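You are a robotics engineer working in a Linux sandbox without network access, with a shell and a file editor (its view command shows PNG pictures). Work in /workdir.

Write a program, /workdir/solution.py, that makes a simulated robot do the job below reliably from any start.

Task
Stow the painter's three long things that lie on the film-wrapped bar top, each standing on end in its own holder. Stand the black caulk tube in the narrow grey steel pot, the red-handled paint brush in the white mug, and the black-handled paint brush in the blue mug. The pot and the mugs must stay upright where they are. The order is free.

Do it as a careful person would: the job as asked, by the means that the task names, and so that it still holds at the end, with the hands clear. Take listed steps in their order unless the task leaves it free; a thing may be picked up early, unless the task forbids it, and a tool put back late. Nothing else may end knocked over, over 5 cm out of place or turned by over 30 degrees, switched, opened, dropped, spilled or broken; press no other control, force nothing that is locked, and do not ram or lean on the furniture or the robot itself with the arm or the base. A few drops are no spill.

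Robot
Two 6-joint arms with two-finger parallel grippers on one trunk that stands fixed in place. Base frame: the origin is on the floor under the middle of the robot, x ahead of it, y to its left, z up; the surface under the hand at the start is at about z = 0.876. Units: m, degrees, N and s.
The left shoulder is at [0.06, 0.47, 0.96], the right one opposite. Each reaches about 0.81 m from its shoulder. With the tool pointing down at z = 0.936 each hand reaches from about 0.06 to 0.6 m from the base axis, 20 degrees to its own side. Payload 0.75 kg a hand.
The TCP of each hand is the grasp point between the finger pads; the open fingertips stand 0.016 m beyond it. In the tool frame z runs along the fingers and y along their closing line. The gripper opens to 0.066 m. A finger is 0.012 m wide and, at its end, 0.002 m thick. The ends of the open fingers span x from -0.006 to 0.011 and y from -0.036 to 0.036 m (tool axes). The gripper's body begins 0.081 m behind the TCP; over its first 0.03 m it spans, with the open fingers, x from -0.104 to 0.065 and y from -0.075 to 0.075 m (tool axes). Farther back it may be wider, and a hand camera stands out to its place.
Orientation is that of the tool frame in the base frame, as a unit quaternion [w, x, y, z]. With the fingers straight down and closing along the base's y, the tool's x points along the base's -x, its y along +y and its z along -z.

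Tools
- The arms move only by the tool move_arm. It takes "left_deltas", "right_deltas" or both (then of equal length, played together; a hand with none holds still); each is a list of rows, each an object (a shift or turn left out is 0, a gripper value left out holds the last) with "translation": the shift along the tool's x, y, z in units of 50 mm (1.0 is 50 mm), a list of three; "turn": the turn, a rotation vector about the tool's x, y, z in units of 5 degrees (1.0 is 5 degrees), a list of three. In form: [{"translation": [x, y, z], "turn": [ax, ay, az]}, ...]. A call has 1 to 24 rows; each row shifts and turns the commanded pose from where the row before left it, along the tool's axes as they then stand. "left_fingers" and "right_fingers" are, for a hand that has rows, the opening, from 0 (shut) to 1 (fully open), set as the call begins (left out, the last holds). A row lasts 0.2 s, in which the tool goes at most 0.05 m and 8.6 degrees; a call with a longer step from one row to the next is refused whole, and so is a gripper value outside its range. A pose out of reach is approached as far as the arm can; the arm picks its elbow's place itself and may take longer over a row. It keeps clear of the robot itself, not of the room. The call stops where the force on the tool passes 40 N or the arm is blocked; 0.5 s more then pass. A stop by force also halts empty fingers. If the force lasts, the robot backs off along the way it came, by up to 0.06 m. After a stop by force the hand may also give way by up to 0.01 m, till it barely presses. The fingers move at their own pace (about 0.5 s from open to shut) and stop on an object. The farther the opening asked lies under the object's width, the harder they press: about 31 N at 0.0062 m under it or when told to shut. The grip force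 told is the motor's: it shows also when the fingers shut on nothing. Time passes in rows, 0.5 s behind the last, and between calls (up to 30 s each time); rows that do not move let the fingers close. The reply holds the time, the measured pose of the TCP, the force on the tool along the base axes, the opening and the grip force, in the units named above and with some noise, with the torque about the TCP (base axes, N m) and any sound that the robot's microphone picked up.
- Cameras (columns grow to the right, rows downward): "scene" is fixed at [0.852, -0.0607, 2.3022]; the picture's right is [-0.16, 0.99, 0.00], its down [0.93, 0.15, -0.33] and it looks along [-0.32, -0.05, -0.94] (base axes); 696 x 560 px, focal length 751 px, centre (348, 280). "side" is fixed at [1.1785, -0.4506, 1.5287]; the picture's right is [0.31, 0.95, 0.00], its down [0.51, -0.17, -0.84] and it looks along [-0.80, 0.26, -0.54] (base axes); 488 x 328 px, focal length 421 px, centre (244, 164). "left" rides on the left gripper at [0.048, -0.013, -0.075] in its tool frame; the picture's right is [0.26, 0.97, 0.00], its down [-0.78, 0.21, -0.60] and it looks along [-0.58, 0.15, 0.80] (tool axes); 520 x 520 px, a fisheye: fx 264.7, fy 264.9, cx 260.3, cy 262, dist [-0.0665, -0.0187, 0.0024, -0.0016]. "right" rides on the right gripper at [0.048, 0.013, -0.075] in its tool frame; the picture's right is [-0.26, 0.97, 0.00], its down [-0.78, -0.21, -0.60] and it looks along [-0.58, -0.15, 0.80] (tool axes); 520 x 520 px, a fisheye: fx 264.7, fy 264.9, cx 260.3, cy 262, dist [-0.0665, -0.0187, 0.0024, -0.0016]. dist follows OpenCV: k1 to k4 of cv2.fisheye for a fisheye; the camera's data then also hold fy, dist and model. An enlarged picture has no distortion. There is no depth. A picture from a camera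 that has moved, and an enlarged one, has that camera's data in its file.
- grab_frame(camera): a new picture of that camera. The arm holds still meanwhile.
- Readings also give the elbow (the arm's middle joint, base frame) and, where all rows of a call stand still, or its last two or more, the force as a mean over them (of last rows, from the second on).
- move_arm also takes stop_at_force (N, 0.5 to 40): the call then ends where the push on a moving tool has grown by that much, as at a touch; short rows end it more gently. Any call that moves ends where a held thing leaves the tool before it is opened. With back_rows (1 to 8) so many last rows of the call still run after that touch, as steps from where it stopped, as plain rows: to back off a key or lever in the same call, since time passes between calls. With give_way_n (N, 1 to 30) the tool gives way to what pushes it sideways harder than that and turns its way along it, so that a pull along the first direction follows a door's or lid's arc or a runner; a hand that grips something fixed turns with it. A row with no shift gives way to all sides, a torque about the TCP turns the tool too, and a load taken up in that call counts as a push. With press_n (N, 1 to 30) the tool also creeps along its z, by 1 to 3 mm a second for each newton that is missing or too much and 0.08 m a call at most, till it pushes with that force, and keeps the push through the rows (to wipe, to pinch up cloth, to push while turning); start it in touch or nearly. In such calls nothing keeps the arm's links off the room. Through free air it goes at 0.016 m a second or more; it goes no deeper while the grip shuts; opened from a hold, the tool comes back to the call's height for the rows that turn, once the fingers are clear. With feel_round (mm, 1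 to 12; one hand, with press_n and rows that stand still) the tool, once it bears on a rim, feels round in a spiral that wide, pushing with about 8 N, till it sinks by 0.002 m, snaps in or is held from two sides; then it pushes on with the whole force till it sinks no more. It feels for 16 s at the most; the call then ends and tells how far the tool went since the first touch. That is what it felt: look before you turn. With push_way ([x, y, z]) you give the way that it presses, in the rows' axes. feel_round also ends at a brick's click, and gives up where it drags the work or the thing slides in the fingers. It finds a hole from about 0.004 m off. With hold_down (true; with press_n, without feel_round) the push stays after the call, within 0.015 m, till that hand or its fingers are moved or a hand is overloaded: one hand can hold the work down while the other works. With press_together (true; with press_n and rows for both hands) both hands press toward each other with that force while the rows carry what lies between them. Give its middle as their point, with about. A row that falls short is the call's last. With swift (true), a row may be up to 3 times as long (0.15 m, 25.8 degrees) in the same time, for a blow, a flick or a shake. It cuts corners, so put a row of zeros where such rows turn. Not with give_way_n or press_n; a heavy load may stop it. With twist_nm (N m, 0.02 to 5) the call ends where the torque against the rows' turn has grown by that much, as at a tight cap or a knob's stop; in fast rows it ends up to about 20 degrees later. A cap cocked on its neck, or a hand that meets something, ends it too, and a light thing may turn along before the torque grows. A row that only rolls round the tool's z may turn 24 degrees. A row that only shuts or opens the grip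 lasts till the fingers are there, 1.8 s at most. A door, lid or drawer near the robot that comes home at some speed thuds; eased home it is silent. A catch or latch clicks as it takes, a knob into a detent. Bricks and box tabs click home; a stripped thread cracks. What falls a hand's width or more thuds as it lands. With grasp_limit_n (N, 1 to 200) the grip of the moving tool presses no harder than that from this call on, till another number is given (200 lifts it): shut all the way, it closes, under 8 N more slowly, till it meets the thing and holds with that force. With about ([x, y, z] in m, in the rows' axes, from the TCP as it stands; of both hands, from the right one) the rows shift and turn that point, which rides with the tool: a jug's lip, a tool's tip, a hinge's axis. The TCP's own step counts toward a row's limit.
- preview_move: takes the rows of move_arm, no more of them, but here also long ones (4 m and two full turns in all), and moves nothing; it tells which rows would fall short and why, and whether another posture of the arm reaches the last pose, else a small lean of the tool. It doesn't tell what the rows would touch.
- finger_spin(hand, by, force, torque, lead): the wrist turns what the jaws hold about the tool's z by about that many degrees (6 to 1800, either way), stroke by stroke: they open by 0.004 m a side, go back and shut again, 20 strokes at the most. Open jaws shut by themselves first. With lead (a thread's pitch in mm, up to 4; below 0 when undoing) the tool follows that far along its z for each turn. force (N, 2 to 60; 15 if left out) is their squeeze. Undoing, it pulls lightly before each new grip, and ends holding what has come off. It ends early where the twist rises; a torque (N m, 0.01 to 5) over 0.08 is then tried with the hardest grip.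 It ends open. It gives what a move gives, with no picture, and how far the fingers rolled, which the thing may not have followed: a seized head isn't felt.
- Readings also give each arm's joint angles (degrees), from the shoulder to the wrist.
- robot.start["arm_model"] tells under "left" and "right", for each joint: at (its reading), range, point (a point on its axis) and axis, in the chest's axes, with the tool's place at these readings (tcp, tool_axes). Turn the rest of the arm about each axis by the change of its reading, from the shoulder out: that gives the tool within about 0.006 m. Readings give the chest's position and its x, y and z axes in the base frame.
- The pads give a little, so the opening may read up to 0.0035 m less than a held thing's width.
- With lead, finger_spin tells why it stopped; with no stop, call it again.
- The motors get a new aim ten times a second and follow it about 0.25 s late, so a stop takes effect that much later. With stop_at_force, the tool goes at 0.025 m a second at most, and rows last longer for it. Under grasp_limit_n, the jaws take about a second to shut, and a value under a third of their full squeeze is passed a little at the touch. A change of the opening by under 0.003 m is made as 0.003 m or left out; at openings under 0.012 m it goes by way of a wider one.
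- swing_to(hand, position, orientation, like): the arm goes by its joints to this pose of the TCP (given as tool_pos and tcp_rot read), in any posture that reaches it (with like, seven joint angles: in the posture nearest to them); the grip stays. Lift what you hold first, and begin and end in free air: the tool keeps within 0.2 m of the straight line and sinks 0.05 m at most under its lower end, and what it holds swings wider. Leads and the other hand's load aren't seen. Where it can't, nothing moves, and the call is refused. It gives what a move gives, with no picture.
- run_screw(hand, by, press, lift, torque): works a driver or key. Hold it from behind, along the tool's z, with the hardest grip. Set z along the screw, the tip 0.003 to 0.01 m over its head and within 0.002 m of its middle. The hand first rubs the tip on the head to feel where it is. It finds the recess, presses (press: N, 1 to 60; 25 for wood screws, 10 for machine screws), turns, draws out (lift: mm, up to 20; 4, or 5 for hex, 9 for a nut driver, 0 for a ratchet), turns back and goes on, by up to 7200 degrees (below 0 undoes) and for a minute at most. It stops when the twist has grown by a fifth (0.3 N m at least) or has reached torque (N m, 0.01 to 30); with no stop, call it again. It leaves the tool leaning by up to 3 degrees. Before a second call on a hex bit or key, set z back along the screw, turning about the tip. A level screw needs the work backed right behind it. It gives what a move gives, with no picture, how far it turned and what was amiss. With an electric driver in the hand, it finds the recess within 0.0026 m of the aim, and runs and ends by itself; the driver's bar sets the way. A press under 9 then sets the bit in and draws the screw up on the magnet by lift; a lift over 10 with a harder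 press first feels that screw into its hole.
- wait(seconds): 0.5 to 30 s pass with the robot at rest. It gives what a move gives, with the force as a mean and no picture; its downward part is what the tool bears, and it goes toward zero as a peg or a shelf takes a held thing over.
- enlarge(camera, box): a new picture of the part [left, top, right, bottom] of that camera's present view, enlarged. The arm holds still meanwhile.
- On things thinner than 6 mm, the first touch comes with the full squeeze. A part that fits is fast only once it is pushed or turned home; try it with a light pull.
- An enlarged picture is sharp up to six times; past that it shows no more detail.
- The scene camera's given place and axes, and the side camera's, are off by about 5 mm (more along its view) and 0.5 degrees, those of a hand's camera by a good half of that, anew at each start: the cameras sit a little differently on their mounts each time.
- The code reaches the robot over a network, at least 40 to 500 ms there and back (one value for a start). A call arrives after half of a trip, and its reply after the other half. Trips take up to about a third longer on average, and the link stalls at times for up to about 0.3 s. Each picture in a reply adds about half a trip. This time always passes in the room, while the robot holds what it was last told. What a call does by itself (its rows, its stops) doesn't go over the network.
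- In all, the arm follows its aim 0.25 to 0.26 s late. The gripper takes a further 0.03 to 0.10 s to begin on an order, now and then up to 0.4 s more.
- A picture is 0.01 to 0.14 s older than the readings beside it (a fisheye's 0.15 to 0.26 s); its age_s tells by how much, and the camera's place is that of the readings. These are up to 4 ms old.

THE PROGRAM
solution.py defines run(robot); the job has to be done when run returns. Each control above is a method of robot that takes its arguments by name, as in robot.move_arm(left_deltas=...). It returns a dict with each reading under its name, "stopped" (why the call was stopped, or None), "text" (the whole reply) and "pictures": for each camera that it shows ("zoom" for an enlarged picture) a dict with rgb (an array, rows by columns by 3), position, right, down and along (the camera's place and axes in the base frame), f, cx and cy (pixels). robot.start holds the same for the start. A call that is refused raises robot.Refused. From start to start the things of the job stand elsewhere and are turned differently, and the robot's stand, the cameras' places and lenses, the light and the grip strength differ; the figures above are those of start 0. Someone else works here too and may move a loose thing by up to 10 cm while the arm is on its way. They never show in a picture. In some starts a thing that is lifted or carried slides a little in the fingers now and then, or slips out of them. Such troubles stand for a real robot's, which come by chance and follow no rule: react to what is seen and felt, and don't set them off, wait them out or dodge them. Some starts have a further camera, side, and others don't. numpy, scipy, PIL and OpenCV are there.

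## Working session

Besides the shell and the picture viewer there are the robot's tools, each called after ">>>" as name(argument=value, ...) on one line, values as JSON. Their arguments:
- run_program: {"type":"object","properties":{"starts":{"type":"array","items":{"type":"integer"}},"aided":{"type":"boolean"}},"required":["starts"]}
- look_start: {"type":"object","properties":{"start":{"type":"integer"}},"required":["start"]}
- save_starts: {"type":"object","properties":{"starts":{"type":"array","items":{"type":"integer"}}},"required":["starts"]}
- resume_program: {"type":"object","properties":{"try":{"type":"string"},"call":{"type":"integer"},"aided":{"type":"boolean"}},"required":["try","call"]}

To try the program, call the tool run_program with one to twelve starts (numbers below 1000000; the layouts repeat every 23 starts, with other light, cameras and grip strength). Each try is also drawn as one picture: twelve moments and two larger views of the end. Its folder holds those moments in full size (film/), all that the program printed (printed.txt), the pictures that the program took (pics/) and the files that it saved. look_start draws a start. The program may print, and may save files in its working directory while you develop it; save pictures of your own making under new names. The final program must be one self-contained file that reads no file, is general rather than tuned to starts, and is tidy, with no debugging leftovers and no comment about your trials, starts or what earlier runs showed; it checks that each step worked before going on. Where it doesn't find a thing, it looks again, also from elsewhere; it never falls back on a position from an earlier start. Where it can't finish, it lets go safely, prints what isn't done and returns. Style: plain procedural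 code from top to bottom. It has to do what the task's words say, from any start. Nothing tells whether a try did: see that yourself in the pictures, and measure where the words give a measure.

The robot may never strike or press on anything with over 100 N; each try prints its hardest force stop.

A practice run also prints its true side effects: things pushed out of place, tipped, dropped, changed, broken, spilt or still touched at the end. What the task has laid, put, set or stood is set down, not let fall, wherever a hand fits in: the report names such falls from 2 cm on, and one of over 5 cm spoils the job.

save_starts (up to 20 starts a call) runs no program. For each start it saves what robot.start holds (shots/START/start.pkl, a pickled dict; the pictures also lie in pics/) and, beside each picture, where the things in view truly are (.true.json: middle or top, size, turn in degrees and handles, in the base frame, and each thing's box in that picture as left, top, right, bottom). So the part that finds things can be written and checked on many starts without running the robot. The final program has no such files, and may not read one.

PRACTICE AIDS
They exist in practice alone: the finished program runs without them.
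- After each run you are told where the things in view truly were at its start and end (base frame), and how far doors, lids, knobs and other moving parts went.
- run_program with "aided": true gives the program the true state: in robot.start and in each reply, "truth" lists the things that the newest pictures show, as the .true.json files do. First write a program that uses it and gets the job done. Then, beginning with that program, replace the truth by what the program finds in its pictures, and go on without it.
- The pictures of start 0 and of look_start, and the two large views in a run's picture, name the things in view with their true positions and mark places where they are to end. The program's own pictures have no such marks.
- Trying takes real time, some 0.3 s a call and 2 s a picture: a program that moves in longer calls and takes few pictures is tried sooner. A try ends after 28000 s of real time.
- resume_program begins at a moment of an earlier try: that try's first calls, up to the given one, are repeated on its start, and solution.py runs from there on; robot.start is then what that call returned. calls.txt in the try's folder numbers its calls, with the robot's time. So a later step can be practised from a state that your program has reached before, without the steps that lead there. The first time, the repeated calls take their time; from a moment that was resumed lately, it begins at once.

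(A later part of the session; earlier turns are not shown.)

```bash
cd /workdir/work; ls; wc -l main.py; sed -n 1,330p main.py
```

```text
a.png
b.png
c.png
common.py
cr.py
e1.py
e2.py
e3.py
e4.py
e5.py
e6.py
e7.py
e8.py
e9.py
ed1.py
ed2.py
ed3.py
ed4.py
ed5.py
ed6.py
edlib.py
exp_com.py
exp_zoom.py
fr.py
ft1.py
h1.py
h10.py
h2.py
h3.py
h4.py
h5.py
h6.py
h7.py
h8.py
h9.py
harness.py
hb1.py
hb2.py
kin.py
lag.py
lg.py
m0.png
m1.png
m1.py
m2.png
m3.png
main.py
main_v1.py
main_v2.py
main_v3.py
main_v4.py
main_v5.py
main_v6.py
main_v7.py
main_v8.py
main_v9.py
mk_near.py
montage.py
mugref.pkl
mugs.pkl
mugset.py
mv.py
mv2.py
mv3.py
mv4.py
mv5.py
mv6.py
mv7.py
near.pkl
neg.pkl
nr1.py
nr2.py
o1.txt
o2.txt
only_tube.py
ov.py
p0.txt
p1.txt
pots.pkl
potset.py
pr.sh
pv.py
pv2.py
q1.py
q2.py
q3.py
q4.py
rel.py
rel2.py
sb.py
sb2.py
sb3.py
sb4.py
seats.pkl
sh.py
sim1.py
slip_test.py
ss.py
st.py
stand.pkl
t1.py
t10.py
t11.py
t12.py
t13.py
t14.py
t15.py
t16.py
t17.py
t2.py
t3.py
t4.py
t5.py
t6.py
t7.py
t7a.txt
t7b.txt
t8.py
t9.py
test1.py
test2.py
tile.py
tr1.py
tr2.py
u1.py
u2.py
u3.py
vis.py
wb1.py
wb2.py
wb3.py
wb4.py
z1.py
zv.py
1359 main.py
"""Stand the caulk tube and the two paint brushes on end in their holders.

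The scene camera finds things and holders. A thing is gripped across its middle with the hand's
camera on the side of its upper end, so that, once it is upright, that camera looks down along
it into the holder. Gripping and inserting are steered by that camera.

Poses are 4 x 4 matrices. A thing's own frame has its origin at the end it will stand on, z along
its length, y across its width and x through its thickness. Lengths are in metres.
"""
import itertools
from types import SimpleNamespace

import cv2
import numpy as np
from scipy.spatial.transform import Rotation

EX, EY, EZ = np.eye(3)
CIRCLE = np.array([[np.cos(a), np.sin(a), 0] for a in np.radians(np.arange(0, 360, 22.5))])
inv = np.linalg.inv

# ---------------------------------------------------------------- the job

TOP = 0.876
KINDS = ('blue', 'white', 'pot', 'tube', 'red', 'black')
HOME = {'tube': 'pot', 'black': 'blue', 'red': 'white'}
NAME = {'tube': 'caulk tube', 'black': 'black-handled brush', 'red': 'red-handled brush',
        'pot': 'steel pot', 'blue': 'blue mug', 'white': 'white mug'}
LENGTH = {'tube': 0.280, 'black': 0.222, 'red': 0.222, 'pot': 0.100, 'blue': 0.095, 'white': 0.095, 'broom': 0.45}
RADIUS = {'tube': 0.0235, 'black': 0.019, 'red': 0.019, 'pot': 0.030, 'blue': 0.039, 'white': 0.039, 'broom': 0.014}
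BORE = {'pot': 0.0273, 'blue': 0.0355, 'white': 0.0355}
FLOOR = {'pot': 0.004, 'blue': 0.007, 'white': 0.007}
# Where along a thing the fingers go (the tube's point of balance, a brush's ferrule), and how far beyond
# the TCP its axis then lies.
GRIP_AT = {'tube': 0.118, 'black': 0.149, 'red': 0.149}
GRIP_DEPTH = {'tube': 0.001, 'black': 0.012, 'red': 0.012}
# Where the fingers may go instead, just to move it out of a tight spot.
SPARE_AT = {'tube': (0.118, 0.07, 0.165), 'black': (0.149, 0.061, 0.19), 'red': (0.149, 0.061, 0.19)}
# The point on its axis by which a thing is placed: grip point, rim, or lower end of the broom's grip.
KEY = {**GRIP_AT, **{holder: LENGTH[holder] for holder in BORE}, 'broom': 0.1}
# The middle of the tube's yellow ring, and the end of its barrel.
RING, SHOULDER = 0.183, 0.215
# Each body as cylinders along its z axis: from, to, radius, offset along x.
BRUSH = ((0, 0.125, 0.012, 0), (0.125, 0.222, 0.02, 0))
MUG = ((0, 0.095, 0.039, 0), (0.015, 0.085, 0.024, 0.052))
BODY = {'tube': ((0, SHOULDER, 0.024, 0), (SHOULDER, 0.28, 0.007, 0)), 'black': BRUSH, 'red': BRUSH,
        'pot': ((0, 0.1, 0.03, 0),), 'blue': MUG, 'white': MUG, 'broom': ((-0.01, 0.5, 0.025, 0),)}
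# The corners of a brush's parts: half thickness, half width, place along it.
HANDLE = np.array([[0.004, 0.0065, 0], [0.0055, 0.0115, 0.061], [0.0055, 0.0083, 0.109], [0.006, 0.018, 0.135]])
FERRULE = np.array([[0.007, 0.0187, 0.138], [0.007, 0.0187, 0.164]])
BRISTLES = np.array([[0.006, 0.018, 0.168], [0.005, 0.019, 0.22]])

# ---------------------------------------------------------------- the robot

SIDE = {'left': -1, 'right': 1}
UPPER_ARM, FOREARM, WRIST, ELBOW_OFFSET = 0.3059, 0.300, 0.1997, np.radians(11.31)
# Joint ranges used; the wrist stays bent one way, clear of its singular straight posture.
LOW = np.radians([-100, -50, 22, -173, 14, -173])
HIGH = np.radians([100, 69, 165, 173, 125, 173])
# Balls (x, y, z, radius in the tool frame) that cover half of the open hand.
HALF_HAND = np.array([[0.002, 0.036, 0.008, 0.008], [0.004, 0.042, -0.02, 0.014], [0.008, 0.047, -0.052, 0.024],
                      [0, 0.055, -0.093, 0.03], [0, 0.02, -0.093, 0.033], [0.053, 0.013, -0.083, 0.013]])
HAND = np.vstack([HALF_HAND, HALF_HAND * [1, -1, 1, 1],
                  [[-0.078, 0, -0.107, 0.034], [0, 0, -0.14, 0.035], [0, 0, -0.2, 0.042]]])
# Corners of a finger (y from its pad) and of the rail, which hide part of the hand camera's view.
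FINGER = np.array([[-0.004, 0, 0.017], [0.008, 0, 0.017], [0.008, 0.004, 0.017], [-0.016, 0, -0.075],
                   [0.024, 0, -0.055], [0.032, 0.015, -0.05], [0.032, 0.025, -0.055], [-0.016, 0.03, -0.075]])
RAIL = np.array(list(itertools.product((-0.03, 0.01), (-0.08, 0.08), (-0.074, -0.085))))

# Tilts of the grip (degrees), height of the first look at a thing, height of its foot over the rim
# before it goes in, and how far the hand draws back after letting go.
TILTS, LOOK, HOVER, BACK_OFF = (-5, 5, 15, 25), 0.11, 0.04, 0.11
# On the way in: the foot's height over the rim at each look, and how closely it keeps to the middle till then.
STAGES = {'tube': ((0.03, 0.002), (0.012, 0.0012), (-0.015, 0.0012), (-0.05, 0.002)),
          'black': ((0.02, 0.004), (-0.03, 0.004)), 'red': ((0.02, 0.004), (-0.03, 0.004))}
# The upward force that is more than the joints' friction accounts for.
TOUCH = 12
# The cost of a grip that cannot take a thing to its holder.
DETOUR = 50
# How often a thing is picked up at the most, how often it is offered to its holder each time, and all steps together.
PICKS, STANDS, STEPS = 9, 6, 60
STILL = {'translation': [0, 0, 0]}


class Setback(Exception):
    """A step did not work out."""


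# ---------------------------------------------------------------- poses

def unit(v):
    return v / np.maximum(np.linalg.norm(v, axis=-1, keepdims=True), 1e-12)


def frame(axes=np.eye(3), origin=(0, 0, 0)):
    T = np.zeros(np.broadcast_shapes(np.shape(axes)[:-2], np.shape(origin)[:-1]) + (4, 4))
    T[..., :3, :3], T[..., :3, 3], T[..., 3, 3] = axes, origin, 1
    return T


def shift(vector):
    return frame(origin=vector)


def turn(vector, about=np.zeros(3)):
    R = Rotation.from_rotvec(vector).as_matrix()
    return frame(R, about - R @ about)


def place(T, points):
    return points @ T[:3, :3].T + T[:3, 3]


def spin(axis, angles):
    """Rotation matrices about one axis, for an array of angles."""
    K, angles = np.cross(np.eye(3), axis), np.asarray(angles)[..., None, None]
    return np.eye(3) + np.sin(angles) * K + (1 - np.cos(angles)) * (K @ K)


def difference(a, b):
    """The shift and the rotation vector from pose a to pose b, in the axes of a."""
    step = inv(a) @ b
    return step[:3, 3], Rotation.from_matrix(step[:3, :3]).as_rotvec()


def turn_between(a, b):
    """The rotation vector that takes direction a to direction b."""
    axis = np.cross(a, b)
    return unit(axis) * np.arctan2(np.linalg.norm(axis), a @ b)


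def key_point(kind, pose):
    return place(pose, KEY[kind] * EZ)


def level(kind, standing):
    """The height of the key point of a thing that stands or lies on the crumpled film."""
    return TOP + (0.003 + KEY[kind] if standing else 0.027 if kind == 'tube' else 0.016)


def posed(kind, point, axis, face=EZ):
    """The pose with the key point at point, z along axis and x toward face."""
    y = unit(np.cross(axis, face))
    return frame(np.stack([np.cross(y, axis), y, axis], -1), point - KEY[kind] * axis)


def upright(pose):
    return pose[2, 2] > 0.5


def facing(kind, pose, face):
    """The same thing with x toward face; one that lies is taken to lie level."""
    return posed(kind, key_point(kind, pose), unit(pose[:3, 2] * [1, 1, upright(pose)]), face)


def heading(angle):
    return np.array([np.cos(angle), np.sin(angle), 0])


# ---------------------------------------------------------------- seeing

# The usual shares of red, green and blue in the gripper and in the bar top.
GRIPPER_TINT, WOOD_TINT = (1.06, 1.015, 0.925), (1.175, 1.015, 0.81)
# The colour step expected across an edge, as weights on (brightness, redness, blueness).
DARK, PALE, GREY, RED = (-1.6, -1.0, 1.8), (1.0, -1.0, 2.6), (0, -2.0, 4.5), (0, 2.2, 0)
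BRIGHTER, DARKER, YELLOWER, LESS_YELLOW = (2.2, 0, 0), (-2.2, 0, 0), (0.6, 0, -1.2), (-0.6, 0, 1.2)
DULL, YELLOW, SHEEN, ANY = (-1.0, -1.5, 3.0), (1.5, 0, -1.2), (7, 0, 0), (0, 0, 0)
# Lowest and highest (brightness, redness, blueness) of a colour, and the stretches of each thing that have it.
COLOUR = {'dark': ((0, -1, -0.25), (0.85, 0.2, 0.3)), 'pale': ((0.75, -1, -0.19), (2, 0.15, 0.2)),
          'red': ((0, 0.3, -2), (2, 2, 0)), 'yellow': ((0.5, -1, -2), (2, 0.35, -0.36)),
          'brown': ((0.5, 0, -0.6), (1.7, 0.35, -0.2)), 'blue': ((0, -2, 0.17), (2, 0.1, 3)),
          'grey': ((0, -1, -0.19), (1.3, 0.15, 0.2)), 'lit': ((0.6, -1, -2), (2, 0.35, -0.05)),
          'steel': ((0.25, -1, -0.32), (2, 0.15, 0.2)), 'tan': ((0.15, 0.08, -0.6), (1.7, 0.35, -0.2)),
          'dim': ((0, -2, -2), (0.62, 2, 2))}
STRETCHES = {'tube': ((0.02, 0.17, 'dark'), (0.181, 0.185, 'yellow'), (0.203, 0.213, 'pale')),
             'black': ((0.02, 0.12, 'grey'), (0.14, 0.16, 'pale'), (0.175, 0.215, 'brown')),
             'red': ((0.02, 0.12, 'red'), (0.14, 0.16, 'pale'), (0.175, 0.215, 'brown')),
             'broom': ((0.01, 0.09, 'grey'), (0.11, 0.25, 'lit'))}
# What becomes of a brush's colours once it is upright and turned from the light.
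SHADED = {'pale': 'steel', 'brown': 'tan'}
# The likeness from which on a thing counts as found, and the height from which the inside of a holder can be told.
SURE, CLOSE = 0.52, 0.45
# How far from a rough or a close guess edges are sought, round by round.
COARSE, FINE = (0.012, 0.008, 0.005, 0.003, 0.002), (0.003, 0.002, 0.001)


def project(view, points):
    d = points - view['position']
    x, y, z = d @ view['right'], d @ view['down'], d @ view['along']
    if 'dist' in view:
        r = np.maximum(np.hypot(x, y), 1e-9)
        angle = np.minimum(np.arctan2(r, z), 1.4)
        scale = angle * np.polyval(np.append(view['dist'][::-1], 1), angle ** 2) / r
    else:
        scale = 1 / np.maximum(z, 0.005)
    return np.stack([view['cx'] - 0.5 + view['f'] * x * scale,
                     view['cy'] - 0.5 + view.get('fy', view['f']) * y * scale], -1)


def sample(image, pixels):
    pixels = pixels.astype(np.float32)
    return cv2.remap(image, pixels[..., 0], pixels[..., 1], cv2.INTER_LINEAR)


def prepare(picture, gains=1):
    """Add colour features (brightness relative to the wood) and a map of the usable pixels."""
    rgb = cv2.GaussianBlur(np.minimum(picture['rgb'] * gains, 255).astype(np.float32), (0, 0), 0.7)
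    light = rgb.mean(-1)
    red = (rgb[..., 0] - rgb[..., 1]) / (light + 15)
    blue = (rgb[..., 2] - (rgb[..., 0] + rgb[..., 1]) / 2) / (light + 15)
    wood = (blue < -0.15) & (blue > -0.5)
    usual = np.median(light[wood]) if wood.mean() > 0.02 else 120
    clear = np.ones(light.shape, np.float32)
    if 'dist' in picture:
        v, u = np.indices(light.shape)
        clear[np.hypot(u - picture['cx'], v - picture['cy']) > 0.48 * len(light)] = 0
    features = np.dstack([np.minimum(light / usual, 1.8), red, blue]).astype(np.float32)
    return dict(picture, features=features, clear=clear)


def hiding(view, corners, margin=2):
    """The view without the part that a convex body with these corners covers."""
    clear, middle, t = view['clear'].copy(), corners.mean(0), np.linspace(0, 1, 7)[:, None]
    pairs = np.array(list(itertools.combinations(corners, 2)))
    a, b = pairs[:, :1], pairs[:, 1:]
    fans = np.concatenate([middle + t * (a - middle), a + t * (b - a), b + t * (middle - b)], 1)
    covered = np.zeros(clear.shape, np.uint8)
    for fan in np.rint(np.clip(project(view, fans), -9000, 9000)).astype(np.int32):
        cv2.fillPoly(covered, [fan], 1)
    clear[cv2.dilate(covered, np.ones((2 * margin + 1,) * 2, np.uint8)) > 0] = 0
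    return dict(view, clear=clear)


def hiding_thing(view, kind, pose):
    """The view without the part that this thing covers."""
    if kind in ('red', 'black'):
        parts = [(0, 0.125, 0.007, 0.012), (0.125, LENGTH[kind], 0.008, 0.019)]
    else:
        parts = [(0, SHOULDER if kind == 'tube' else LENGTH[kind], RADIUS[kind], RADIUS[kind])]
    for z0, z1, half_x, half_y in parts:
        corners = np.vstack([CIRCLE * [half_x, half_y, 0] + z * EZ for z in (z0, z1)])
        view = hiding(view, place(pose, corners))
    return view


def straight(a, b, outward, step, count):
    t = (np.arange(count)[:, None] + 0.5) / count
    return [(np.array(a) * (1 - t) + np.array(b) * t, unit(np.subtract(b, a)), outward, step)]


def flanks(eye, z0, z1, r0, r1, step, count):
    """The two outlines of a cone about the z axis."""
    half = np.arccos(min((r0 + r1) / 2 / max(np.hypot(*eye[:2]), 1e-6), 1))
    sides = [heading(np.arctan2(eye[1], eye[0]) + a) for a in (-half, half)]
    return [straight(r0 * n + z0 * EZ, r1 * n + z1 * EZ, n, step, count)[0] for n in sides]


def arc(eye, z, r, near, outward, step, count):
    """The near or far part of a circle about the z axis; outward is (radial, axial)."""
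    half = np.arccos(min(r / max(np.hypot(*eye[:2]), 1e-6), 1))
    spread = np.linspace(-0.85, 0.85, count)
    angles = np.arctan2(eye[1], eye[0]) + (spread * half if near else np.pi + spread * (np.pi - half))
    n = np.array([heading(a) for a in angles])
    return [(r * n + z * EZ, np.cross(EZ, n), outward[0] * n + outward[1] * EZ, step)]


def end_on(kind, eye):
    """Whether this is the tube, seen so steeply from its nozzle's end that only its pale shoulder stands out."""
    return kind == 'tube' and eye[2] - SHOULDER > 2 * np.hypot(*eye[:2])


def overhead(kind, eye):
    """Whether the eye is so nearly over a holder that its outer wall is hidden."""
    return np.hypot(*eye[:2]) < RADIUS[kind] + 0.012


def on_floor(kind, eye, points):
    """Which of these points on a holder's floor are seen through its mouth, by an eye near enough to tell."""
    crossing = points + (eye - points) * (LENGTH[kind] - FLOOR[kind]) / (eye[2] - FLOOR[kind])
    return (np.hypot(*crossing[:, :2].T) < BORE[kind] - 0.003) & (eye[2] < CLOSE)


def front(eye):
    """The way out of that face of a brush, broad or narrow, which the eye sees more of."""
    return np.sign(eye[1]) * EY if abs(eye[1]) > 2.5 * abs(eye[0]) else np.sign(eye[0]) * EX


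def brush_edges(kind, eye, standing):
    """Close by, a glossy black handle may look light. An upright brush is seen against a room of any colour."""
    def across(z, half, behind, outward, step, count):
        middle, aside = z * EZ + front(eye) * half * (-1 if behind else 1), np.cross(EZ, front(eye)) * half
        return straight(middle - 0.85 * aside, middle + 0.85 * aside, outward, step, count)

    handle = RED if kind == 'red' else DULL if standing or np.hypot(*eye[:2]) > 0.3 else GREY
    parts = across(0, (0.004, 0.006, 0), eye[2] < 0, -EZ, handle, 3)
    parts += across(0.135, (0.0075, 0.018, 0), False, EZ, RED if kind == 'red' else DARKER, 5)
    parts += across(0.166, (0.008, 0.0187, 0), False, EZ, GREY, 5)
    if standing:
        parts += across(LENGTH[kind], (0.005, 0.019, 0), eye[2] > LENGTH[kind], EZ, ANY, 7)
    for side in (-1, 1):
        corner = np.array([np.sign(eye[0]) * (-1 if side * eye[1] > 0.015 else 1), side, 1])
        outward = corner * [1, 1, 0]
        for a, b, count in zip(HANDLE * corner, HANDLE[1:] * corner, (6, 5, 3)):
            parts += straight(a, b, outward, handle, count)
        parts += straight(*FERRULE * corner, outward, ANY if standing else PALE, 5)
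        if standing:
            parts += straight(*BRISTLES * corner, outward, ANY, 7)
    return parts


def outline(kind, eye, standing):
    """A thing's edges seen from eye, in its own frame: points, tangents, outward ways, colour steps."""
    r, length = RADIUS[kind], LENGTH[kind]
    if kind in BORE:
        wall, bore, beside = PALE if kind == 'white' else GREY, BORE[kind], not overhead(kind, eye)
        parts = arc(eye, length, r, False, (1, 1), wall, 16 if beside or kind == 'pot' else 28)
        # From right above, a mug's rounded lip shows no inner edge.
        if beside or kind == 'pot':
            parts += arc(eye, length, bore, beside, (-1, 0), BRIGHTER, 16)
        if beside:
            parts += arc(eye, 0.002, r, True, (1, -1), wall, 8) + flanks(eye, 0.01, length, r, r, wall, 6)
        if kind == 'pot':
            parts += arc(eye, length, bore, False, (-1, 0), BRIGHTER, 12)
        floor, step = (bore, SHEEN) if kind == 'pot' else (bore - 0.002, DARKER)
        points, tangents, outward, _ = arc(eye, FLOOR[kind], floor, False, (1, 0), step, 16)[0]
        seen = on_floor(kind, eye, points)
        parts += [(points[seen], tangents[seen], outward[seen], step)]
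    elif end_on(kind, eye):
        parts = arc(eye, SHOULDER, r, False, (1, 1), PALE, 18) + arc(eye, 0.2008, r, True, (1, -1), PALE, 12)
    elif kind == 'tube':
        parts = flanks(eye, 0.012, 0.176, r, r, DARK, 14) + flanks(eye, 0.225, 0.277, 0.0068, 0.0032, PALE, 3)
```

```bash
cd /workdir/work; sed -n 330,760p main.py
```

```text
        parts = flanks(eye, 0.012, 0.176, r, r, DARK, 14) + flanks(eye, 0.225, 0.277, 0.0068, 0.0032, PALE, 3)
        parts += arc(eye, 0.001, r, eye[2] > 0, (1, -1), PALE, 9)
        for z, step in ((0.0098, BRIGHTER), (0.1797, LESS_YELLOW), (0.1862, YELLOWER), (0.2008, DARKER)):
            parts += arc(eye, z, r, True, (0, 1), step, 7)
    elif kind == 'broom':
        parts = flanks(eye, 0.005, 0.095, r, r, DULL, 10) + flanks(eye, 0.11, 0.25, 0.0115, 0.0115, YELLOW, 8)
        parts += arc(eye, 0, r, eye[2] > 0, (1, -1), DULL, 5) + arc(eye, 0.1, r, True, (0, 1), DARKER, 5)
    else:
        parts = brush_edges(kind, eye, standing)
    return [np.vstack([np.broadcast_to(part[i], part[0].shape) for part in parts]) for i in range(4)]


def drawn(view, kind, pose, mapping):
    """The outline through a mapping to a plane: own points, mapped points, their normals, colour steps."""
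    points, tangents, outward, steps = outline(kind, place(inv(pose), view['position']), upright(pose))
    at, ahead, aside = (mapping(place(pose, points + 1e-4 * d)) for d in (0, tangents, outward))
    normals = unit((ahead - at)[:, ::-1] * [1, -1])
    return points, at, normals * np.sign(((aside - at) * normals).sum(-1, keepdims=True)), steps


def trace(view, kind, pose, span):
    """For each usable outline point, the best edge in the picture within span across it."""
    points, at, normals, steps = drawn(view, kind, pose, lambda X: project(view, X))
    scale = view['f'] / np.linalg.norm(place(pose, points) - view['position'], axis=-1)
    pitch = np.maximum(span * scale, 2.0) / 10
    t = np.arange(-10, 11)
    line = at[:, None] + (pitch[:, None] * t)[..., None] * normals[:, None]
    gap = (np.maximum(1.5, 2 * pitch)[:, None] * normals)[:, None]
    change = sample(view['features'], line - gap) - sample(view['features'], line + gap)
    contrast = np.where(steps.any(-1)[:, None], (change * steps[:, None]).sum(-1), np.abs(change) @ (1.5, 1.5, 2))
    usable = sample(view['clear'], line - gap) * sample(view['clear'], line + gap) > 0.99
    contrast = np.maximum(contrast, 0) * usable
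    best = (np.tanh(contrast) * np.exp(-0.5 * (t / 9) ** 2)).argmax(1)
    peak = contrast * (np.abs(t - t[best, None]) <= np.maximum(3, 2 / pitch)[:, None])
    mass = np.maximum(peak - 0.6 * peak.max(1, keepdims=True), 0) + 1e-9
    offset = (mass * t).sum(1) / mass.sum(1) * pitch
    return {'points': points, 'found': at + offset[:, None] * normals, 'normals': normals, 'scale': scale,
            'offset': offset, 'usable': usable[:, 10], 'strength': np.minimum(peak.max(1), 1) * usable[:, 10]}


def has_colour(view, points, colour):
    """For rows of points: 1 where the picture has this colour, 0 where it has not, NaN where it is hidden."""
    pixels = project(view, points)
    values, (low, high) = sample(view['features'], pixels), COLOUR[colour]
    return np.where(sample(view['clear'], pixels) > 0.99, ((values > low) & (values < high)).all(-1), np.nan)


def colour_share(view, points, colour):
    """The share of the visible points that have this colour, or None if none is visible."""
    hits = has_colour(view, points[None], colour) if len(points) else np.nan
    return np.nanmean(hits) if np.isfinite(hits).any() else None


def edge_match(view, kind, pose):
    """From 0 to 1: how well the picture's edges agree with this thing at this pose."""
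    edge = trace(view, kind, pose, 0.002)
    hits = edge['strength'] * np.exp(-0.5 * (edge['offset'] / np.hypot(1.2, 0.0008 * edge['scale'])) ** 2)
    return hits.sum() / max(edge['usable'].sum(), 0.4 * len(hits))


def likeness(view, kind, pose):
    """From 0 to 1: how well the picture's edges and colours agree with this thing at this pose."""
    score, eye = edge_match(view, kind, pose), place(inv(pose), view['position'])
    if kind in BORE:
        score *= np.exp(-(np.hypot(*pose[:2, 2]) / 0.48) ** 2)
        if kind == 'pot':
            grey = colour_share(view, place(pose, 0.016 * CIRCLE + LENGTH[kind] * EZ), 'grey')
            return score * (1 if grey is None else 0.6 + 0.4 * min(grey / 0.7, 1))
        shell = np.array([r * heading(a) + z * EZ for r, z in ((0.039, 0.03), (0.039, 0.07), (0.055, 0.08))
                          for a in np.radians(np.arange(0, 360, 6))])
        bluish = (colour_share(view, place(pose, shell), 'blue') or 0) > 0.015
        score *= 1 if bluish == (kind == 'blue') or overhead(kind, eye) and eye[2] < CLOSE else 0.6
        floor = np.vstack([0.015 * CIRCLE, 0.028 * CIRCLE]) + FLOOR[kind] * EZ
        dim = colour_share(view, place(pose, floor[on_floor(kind, eye, floor)]), 'dim')
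        return score * (1 if dim is None else 0.6 + 0.4 * dim)
    if end_on(kind, eye):
        return score ** 2 * (colour_share(view, place(pose, 0.016 * CIRCLE + SHOULDER * EZ), 'pale') or 0)
    face = front(eye) * (0.007, 0.012, 0) if kind in ('red', 'black') else RADIUS[kind] * unit(eye * [1, 1, 0])
    for z0, z1, colour in STRETCHES[kind]:
        points = np.array([face + z * EZ + aside * np.cross(EZ, unit(face))
                           for z in np.linspace(z0, z1, 8) for aside in (-0.004, 0, 0.004)])
        colour = SHADED.get(colour, colour) if kind != 'tube' and upright(pose) else colour
        # At a grazing angle a glossy surface shows the room instead of its own colour.
        share = colour_share(view, place(pose, points[unit(eye - points) @ unit(face) > 0.35]), colour)
        score *= 0.85 if share is None else 0.5 + 0.5 * min(share / 0.7, 1)
    if kind == 'black':
        score *= 1 - (colour_share(view, place(pose, np.outer(np.linspace(0.02, 0.12, 10), EZ)), 'red') or 0)
    return score


def fit(views, kind, guess, freedom, spans, judge=likeness):
    """Pull a pose onto the pictures' edges. freedom: how far it may shift and turn along its own axes."""
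    def moved(x):
        x = x * freedom
        return guess @ shift(x[:3]) @ turn(x[3:], KEY[kind] * EZ)

    def misfit(x):
        pose = moved(x)
        at = np.vstack([project(view, place(pose, edge['points'])) for view, edge in zip(views, edges)])
        return ((at - found) * normals).sum(-1) / np.hypot(1.0, span * scale / 4)

    x = np.zeros(6)
    for span in spans:
        edges = [trace(view, kind, moved(x), span) for view in views]
        found, normals, scale, strength = (np.concatenate([edge[key] for edge in edges])
                                           for key in ('found', 'normals', 'scale', 'strength'))
        for _ in range(3):
            r = misfit(x)
            J = np.stack([(misfit(x + 1e-3 * e) - r) / 1e-3 for e in np.eye(6)], -1)
            weight = strength ** 2 / (1 + r * r)
            x = x - np.linalg.solve(J.T * weight @ J + np.eye(6), J.T @ (weight * r) + x)
    return np.mean([judge(view, kind, moved(x)) for view in views]), moved(x)


def slide(view, kind, centre, half, poses, count, cell=0.004):
    """Slide the poses over a level window about centre. Returns the best places as (score, pose)."""
    n, pad, eye = np.ceil(np.array(half) / cell).astype(int), int(0.2 / cell), view['position']
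    gx, gy = np.meshgrid(*[np.arange(-k - pad, k + pad + 1) * cell for k in n], indexing='ij')
    pixels = project(view, centre + np.stack([gx, gy, 0 * gx], -1))
    blur = 0.35 * cell * view['f'] / np.linalg.norm(centre - eye)
    plan = sample(cv2.GaussianBlur(view['features'], (0, 0), blur), pixels)
    plan[sample(view['clear'], pixels) < 0.99] = np.nan

    def onto_plan(X):
        return (eye + (X - eye) * (centre[2] - eye[2]) / np.minimum(X[:, 2:] - eye[2], -0.01) - centre)[:, :2] / cell

    def window(at):
        i, j = np.clip(np.rint(at).astype(int) + pad, 0, 2 * pad)
        return plan[i:i + 2 * n[0] + 1, j:j + 2 * n[1] + 1]

    scores = []
    for pose in poses:
        _, at, normals, steps = drawn(view, kind, pose, onto_plan)
        contrast = np.array([(window(a - 0.9 * d) - window(a + 0.9 * d)) @ step
                             for a, d, step in zip(at, normals, steps.astype(np.float32))])
        seen = np.maximum(np.isfinite(contrast).sum(0), 0.6 * len(at))
        scores.append(np.nansum(np.clip(contrast, -0.5, 1), 0) / seen)
    scores, found = np.array(scores), []
    for _ in range(count):
        k, i, j = np.unravel_index(scores.argmax(), scores.shape)
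        found.append((scores[k, i, j], shift([(i - n[0]) * cell, (j - n[1]) * cell, 0]) @ poses[k]))
        scores[:, max(i - 3, 0):i + 4, max(j - 3, 0):j + 4] = -1
    return found


def best_fit(views, kind, guesses, freedom, spans=COARSE, judge=likeness):
    fits = [fit(views, kind, guess, np.array(freedom), spans, judge) for guess in guesses]
    return max(fits, key=lambda result: result[0])


def find_lying(view, kind, centre, half, angles, leeway):
    """A lying thing within a window; a brush may lie flat or on its edge. leeway: how well its height is known."""
    fits = []
    for roll, count in ((0, 8),) if kind == 'tube' else ((0, 8), (np.pi / 2, 4)):
        poses = [posed(kind, centre, heading(a)) @ turn(roll * EZ) for a in angles]
        guesses = [pose for _, pose in slide(view, kind, centre, half, poses, count)]
        shifts = (0.02, leeway, 0.02) if roll else (leeway, 0.02, 0.02)
        fits.append(best_fit([view], kind, guesses, (*shifts, 0.09, 0.09, 8 * leeway)))
    return max(fits, key=lambda result: result[0])


def find_upright(view, kind, centres, half, leeway):
    """An upright thing whose key point lies within a window about one of the centres."""
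    found = [hit for centre in centres
             for hit in slide(view, kind, centre, (half, half), [posed(kind, centre, EZ, EX)], 2, 0.003)]
    guesses = [pose for _, pose in sorted(found, key=lambda hit: -hit[0])[:5]]
    freedom = (0.02, 0.02, leeway, 5 * leeway, 5 * leeway, 0)
    score, pose = best_fit([view], kind, guesses, freedom)
    rim = key_point(kind, pose)
    tilted = [turn(tilt * heading(a), rim) @ posed(kind, rim, EZ, EX)
              for tilt in np.arange(0.06, 18 * leeway, 0.06) for a in np.arange(0, 6.2, 0.06 / tilt)]
    fits = [fit([view], kind, guess, np.array(freedom), COARSE[1:]) for guess in [pose] + tilted]
    # A hidden edge counts like a chance one here, so that a tilt gains nothing by hiding a faint edge.
    return max(fits, key=lambda result: (result[0] - 0.2) * trace(view, kind, result[1], 0.002)['usable'].mean())


def with_handle(view, kind, pose):
    """A mug's pose, spun so that x points at its handle. A handle not seen is taken to be behind the mug."""
    view = hiding_thing(view, kind, pose)
    bow = np.array([[0.052 + 0.015 * np.cos(a), 0, 0.05 + 0.027 * np.sin(a)] for a in np.linspace(-2, 2, 15)])
    spun = [pose @ turn(a * EZ) for a in np.radians(np.arange(0, 360, 6))]
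    shares = np.array([colour_share(view, place(p, bow), 'blue' if kind == 'blue' else 'pale') or 0 for p in spun])
    shares = sum(np.roll(shares, k) for k in (-1, 0, 1)) / 3
    behind = [p[:3, 0] @ unit(p[:3, 3] - view['position']) for p in spun]
    return spun[np.argmax(shares if shares.max() > 0.35 else behind)]


def find_ring(view, poses):
    """Of these poses of the tube next to the camera, the one whose ring covers the yellow best: score and pose."""
    bow = RADIUS['tube'] * np.array([heading(a) for a in np.linspace(-0.8, 0.8, 13)])
    yellow = [np.nansum(has_colour(view, carried(poses, bow + (RING + z) * EZ), 'yellow'), -1) / len(bow)
              for z in (-0.0024, 0.0024, -0.0041, 0.0041, -0.007, 0.007)]
    scores = (yellow[0] + yellow[1] - sum(yellow[2:]) / 2) / 2
    return scores.max(), poses[scores.argmax()]


def find_foot(view, pose):
    """Swing the tube about its ring till its foot lies on a thin bright line: score and pose."""
    swings = np.radians([(a, b, 0) for a in np.arange(-3, 3.1, 0.25) for b in np.arange(-18, 18, 0.08)])
    poses = pose @ shift(RING * EZ) @ frame(Rotation.from_rotvec(swings).as_matrix()) @ shift(-RING * EZ)
    bow = arc(place(inv(pose), view['position']), 0, RADIUS['tube'], True, (0, 0), None, 25)[0][0]
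    line, inside, outside = (sample(view['features'], project(view, carried(poses, bow + z * EZ)))
                             for z in (0.005, 0.017, -0.007))
    ridge = (line - np.maximum(inside, outside))[..., 0].clip(0, 0.25).mean(-1) / 0.25
    return ridge.max(), poses[ridge.argmax()]


def find_standing(view, kind, pose, face):
    """A thing that leans on the rim of its holder, which stands at pose. face: where its x pointed when let go."""
    holder, guesses = HOME[kind], []
    reach, leans = (0.003, [2]) if kind == 'tube' else (BORE[holder] - 0.008, np.arange(6, 56, 7))
    for a, lean in itertools.product(np.radians(np.arange(0, 360, 20)), np.radians(leans)):
        axis = np.cos(lean) * EZ + np.sin(lean) * heading(a)
        inside = min((LENGTH[holder] - FLOOR[holder]) / np.cos(lean), 2 * reach / np.sin(lean))
        key = LENGTH[holder] * EZ + reach * heading(a) + (KEY[kind] - inside) * axis
        guesses += [pose @ posed(kind, key, axis, toward) for toward in (face, heading(a))]
    mouth = place(pose, BORE[holder] * CIRCLE + LENGTH[holder] * EZ)
    clear = hiding_thing(view, holder, pose)['clear'] + view['clear'] - hiding(view, mouth, 0)['clear']
    return best_fit([dict(view, clear=clear)], kind, guesses, (0.005, 0.005, 0.004, 0.05, 0.05, 0.3))


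def find_broom(view):
    """The broom whose handle leans in over the far edge of the bar."""
    guesses = []
    for y in (-0.4, 0, 0.4):
        centre = np.array([0.68, y, TOP + 0.1])
        poses = [posed('broom', centre, unit(heading(a) - 1.15 * EZ)) for a in np.radians(np.arange(-90, 91, 5))]
        guesses += [pose for _, pose in slide(view, 'broom', centre, (0.2, 0.2), poses, 2)]
    return best_fit([view], 'broom', guesses, (0.015, 0.015, 0.015, 0.1, 0.1, 0))


# ---------------------------------------------------------------- the arms

def shoulder(hand):
    return np.array([0.06, -0.47 * SIDE[hand], 0.96])


def forward(hand, q):
    """The tool's poses and the elbow's places for an array of joint angles."""
    base = spin(EZ, SIDE[hand] * q[..., 0])
    elbow = shoulder(hand) + UPPER_ARM * (base @ spin(EY, q[..., 1] + ELBOW_OFFSET))[..., 2]
    fore = base @ spin(EY, q[..., 1] + q[..., 2])
    R = fore @ spin(EZ, SIDE[hand] * q[..., 3]) @ spin(EY, q[..., 4]) @ spin(EZ, SIDE[hand] * q[..., 5])
    return frame(R, elbow + FOREARM * fore[..., 2] + WRIST * R[..., 2]), elbow


def inverse(hand, T):
    """The joint angles for an array of tool poses. A pose out of reach gives a straight elbow."""
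    w = T[..., :3, 3] - WRIST * T[..., :3, 2] - shoulder(hand)
    d = np.clip(np.linalg.norm(w, axis=-1), 0.05, UPPER_ARM + FOREARM - 1e-6)
    swing, pitch = np.arctan2(w[..., 1], w[..., 0]), np.arctan2(np.hypot(w[..., 0], w[..., 1]), w[..., 2])
    upper = pitch - np.arccos((UPPER_ARM ** 2 + d * d - FOREARM ** 2) / (2 * UPPER_ARM * d)) - ELBOW_OFFSET
    fore = pitch + np.arccos((FOREARM ** 2 + d * d - UPPER_ARM ** 2) / (2 * FOREARM * d))
    M = np.swapaxes(spin(EZ, swing) @ spin(EY, fore), -1, -2) @ T[..., :3, :3]
    return np.stack([SIDE[hand] * swing, upper, fore - upper, SIDE[hand] * np.arctan2(M[..., 1, 2], M[..., 0, 2]),
                     np.arccos(np.clip(M[..., 2, 2], -1, 1)), SIDE[hand] * np.arctan2(M[..., 2, 1], -M[..., 2, 0])], -1)


def slack(q):
    """How far each joint is from its limits. The wrist bends less with the gripper's motor on the inside."""
    room = np.minimum(q - LOW, HIGH - q)
    room[..., 4] = np.minimum(room[..., 4], HIGH[4] - 0.45 * np.maximum(-np.cos(q[..., 5]), 0) - q[..., 4])
    return room


def tool_pose(job, hand):
    w, x, y, z = job.now[hand + '_tcp_rot']
    return frame(Rotation.from_quat([x, y, z, w]).as_matrix(), job.now[hand + '_tool_pos'])


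def held_pose(job, hand):
    return tool_pose(job, hand) @ inv(job.grip)


def wrist_point(job, hand):
    return place(tool_pose(job, hand), -WRIST * EZ)


def joint_angles(job, hand):
    return np.radians(np.delete(job.now[hand + '_joint angles'], 2))


def links(job, hand):
    """The arm as it stands, as cylinders: start, end, radius."""
    tool, elbow = forward(hand, joint_angles(job, hand))
    ends = [[0, 0, -WRIST], [0, 0, 0.02], [-0.115, 0, -0.1], [0.07, 0, -0.1], [0, -0.08, -0.085], [0, 0.08, -0.085]]
    wrist, tip, motor, camera, *rail = place(tool, np.array(ends))
    return [(shoulder(hand), elbow, 0.05), (elbow, wrist, 0.045), (wrist, tip, 0.045), (motor, camera, 0.04),
            (*rail, 0.035)]


# ---------------------------------------------------------------- planning

def obstacles(job, hand, but=()):
    """What the hand has to keep clear of, as cylinders: start, end, radius."""
    found = [(place(pose, x * EX + z0 * EZ), place(pose, x * EX + z1 * EZ), radius)
             for kind, pose in job.poses.items() if kind not in but for z0, z1, radius, x in BODY[kind]]
    for kind in job.missing & {'black', 'red'} & set(job.poses):
        if at_home(job, kind, job.poses[kind]):
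            # Not having been seen, it may lean any way in its mug.
            rim = key_point(HOME[kind], job.poses[HOME[kind]])
            found.append((rim + 0.04 * EZ, rim + 0.13 * EZ, 0.08))
    for other in SIDE:
        found.append((shoulder(other) - 0.15 * EZ, shoulder(other) + 0.03 * EZ, 0.075))
        if other != hand:
            found += [(a, b, radius + 0.02) for a, b, radius in links(job, other)]
    return found


def load_balls(kind, grip):
    """Balls in the tool frame that cover a held thing."""
    return np.array([[*place(inv(grip), z * EZ), radius] for z0, z1, radius, _ in BODY[kind]
                     for z in np.linspace(z0 + radius / 2, z1 - radius / 2, int((z1 - z0) / 0.03) + 1)])


def carried(tools, balls):
    return balls[:, :3] @ np.swapaxes(tools[..., :3, :3], -1, -2) + tools[..., None, :3, 3]


def clearance(centres, radii, cylinders):
    """The least gap between the balls and the cylinders."""
    least = np.full(centres.shape[:-1], 1.0)
    for a, b, radius in cylinders:
        d, length = centres - a, np.linalg.norm(b - a)
        along = d @ (b - a) / length
        out = np.sqrt(np.maximum(np.einsum('...i,...i', d, d) - along ** 2, 0)) - radius
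        beyond = np.abs(along - length / 2) - length / 2
        gap = np.hypot(np.maximum(out, 0), np.maximum(beyond, 0)) + np.minimum(np.maximum(out, beyond), 0)
        least = np.minimum(least, gap)
    return (least - radii).min(-1)


def straying(job, centres, radii):
    """How far the balls reach into unknown room: past the outermost things on the bar, or behind the arms."""
    ys = [key_point(kind, pose)[1] for kind, pose in job.poses.items()] or [0]
    past = np.maximum(min(ys) - 0.04 - centres[..., 1], centres[..., 1] - max(ys) - 0.07) + radii
    return np.maximum(np.minimum(past, centres[..., 0] + radii - 0.45), radii - centres[..., 0]).clip(0).max(-1)


def hazard(job, hand, q, cylinders, load=None):
    """For an array of postures: a cost for strain and closeness, the least gap and the least joint slack."""
    tools, elbow = forward(hand, q)
    balls = HAND if load is None else np.vstack([HAND, load])
    wrist = tools[..., :3, 3] - WRIST * tools[..., :3, 2]
    centres = np.concatenate([carried(tools, balls), np.stack([elbow, (elbow + wrist) / 2], -2)], -2)
    radii = np.append(balls[:, 3], (0.045, 0.04))
    gap = clearance(centres[..., :-2, :], radii[:-2], cylinders)
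    gap = np.minimum(gap, clearance(centres[..., -1:, :], radii[-1:], cylinders))
    gap = np.minimum(gap, (centres[..., 2] - radii).min(-1) - TOP + 0.02 * (load is None))
    room = slack(q)
    strain = np.exp(-np.maximum(room / np.radians([5, 4, 6, 6, 7, 6]), -3)).sum(-1)
    strain += 0.4 * np.exp((np.radians(45) - q[..., 2]) / np.radians(14))
    cost = strain + 3 * np.exp(-np.maximum(gap, -0.04) / 0.013) + (straying(job, centres, radii) / 0.02) ** 2
    return cost, gap, room.min(-1)


def sequence_cost(job, hand, tools, cylinders):
    """The cost of sequences of tool poses (second last array axes) that straight moves will join."""
    q = inverse(hand, tools)
    cost, gap, room = hazard(job, hand, q, cylinders)
    jump = np.abs(np.diff(q, axis=-2)).max((-1, -2))
    return np.where((room.min(-1) > 0) & (gap.min(-1) > 0) & (jump < 1), cost.mean(-1) + jump ** 2, np.inf)


def grip_for(kind, tilt):
    """The tool's pose in the thing's frame, with the fingers tilted toward its foot."""
    return frame(np.stack([EZ, EY, -EX], -1), GRIP_AT[kind] * EZ) @ turn(-tilt * EY) @ shift(-GRIP_DEPTH[kind] * EZ)


def raised(hand, tool, height):
    """The tool's pose that much higher, leaning away from the shoulder where the reach calls for it."""
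    tool = shift(height * EZ) @ tool
    axis = unit(np.cross(tool[:3, 3] - shoulder(hand), EZ))
    leaning = np.array([turn(axis * lean, tool[:3, 3]) @ tool for lean in np.radians(np.arange(0, 36, 3))])
    return leaning[np.argmax(np.minimum(inverse(hand, leaning)[:, 2], np.radians(36)))]


def approach(hand, pose, grip, distance):
    """The tool's pose drawn back from the grip by this distance."""
    tool = pose @ grip @ shift(-distance * EZ)
    return tool if upright(pose) else raised(hand, tool, 0)


def pick_cost(job, hand, kind, pose, grip):
    tools = np.array([approach(hand, pose, grip, LOOK), approach(hand, pose, grip, LOOK / 2), pose @ grip])
    leaned = np.linalg.norm(difference(approach(hand, pose, grip, 0), pose @ grip)[1])
    return sequence_cost(job, hand, tools, obstacles(job, hand, [kind])) + 8 * leaned


def seat_for(kind, azimuth, lean):
    """The thing's pose in its holder's frame: the hand comes from azimuth, and the thing leans toward it."""
    face = heading(azimuth)
    axis = np.cos(lean) * EZ + np.sin(lean) * face
    return posed(kind, FLOOR[HOME[kind]] * EZ - 0.044 * np.tan(lean) * face + KEY[kind] * axis, axis, face)


def peek(hand, kind):
    """The tool's step aside that lets its camera see the holder past a thick thing."""
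    return shift(np.array([0, 0.065 * SIDE[hand], -0.02]) * (kind == 'tube'))


def best_seat(job, hand, kind, grip):
    """The cheapest way to stand a thing, gripped like this, in its holder: cost and seat.

    A brush is set down leaning, if possible away from the hand, so that it comes to rest on that side.
    """
    holder = HOME[kind]
    ways = list(itertools.product(np.radians(np.arange(0, 360, 4)), np.radians([0] if kind == 'tube' else [-11, 11])))
    seats = np.array([seat_for(kind, *way) for way in ways])
    seated = shift(job.poses[holder][:3, 3]) @ seats @ grip
    over = shift((LENGTH[holder] + HOVER) * EZ) @ seated
    entering, leaving = shift(0.06 * EZ) @ seated, seated @ shift(-BACK_OFF * EZ)
    tools = np.stack([over @ peek(hand, kind), over, entering, seated, leaving], 1)
    cost = sequence_cost(job, hand, tools, obstacles(job, hand, [kind, holder]))
    cost += 0.3 * (seated[:, 2, 2] > -0.05) + 2.5 * (np.array(ways)[:, 1] > 0)
    return cost.min(), seats[cost.argmin()]


def best_grip(job, kind, pose):
    """The cheapest way to take a thing at pose to its holder, or else to take it at all. Ways tried before cost more.

    Returns the cost, the hand, the grip and the side of the thing that the hand comes from.
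    """
    def option(hand, grip, extra):
        costs = [pick_cost(job, hand, kind, facing(kind, pose, face), grip) for face in faces]
        repeats = sum(hand == used and np.allclose(grip, tried) for used, tried in job.tried[kind])
        return min(costs) + extra + 0.5 * repeats, hand, grip, faces[np.argmin(costs)]

    options, faces = [], CIRCLE if upright(pose) else [EZ]
    for hand, tilt in itertools.product(SIDE, TILTS):
        cost, _, grip, face = option(hand, grip_for(kind, np.radians(tilt)), ((tilt - 15) / 20) ** 2)
```

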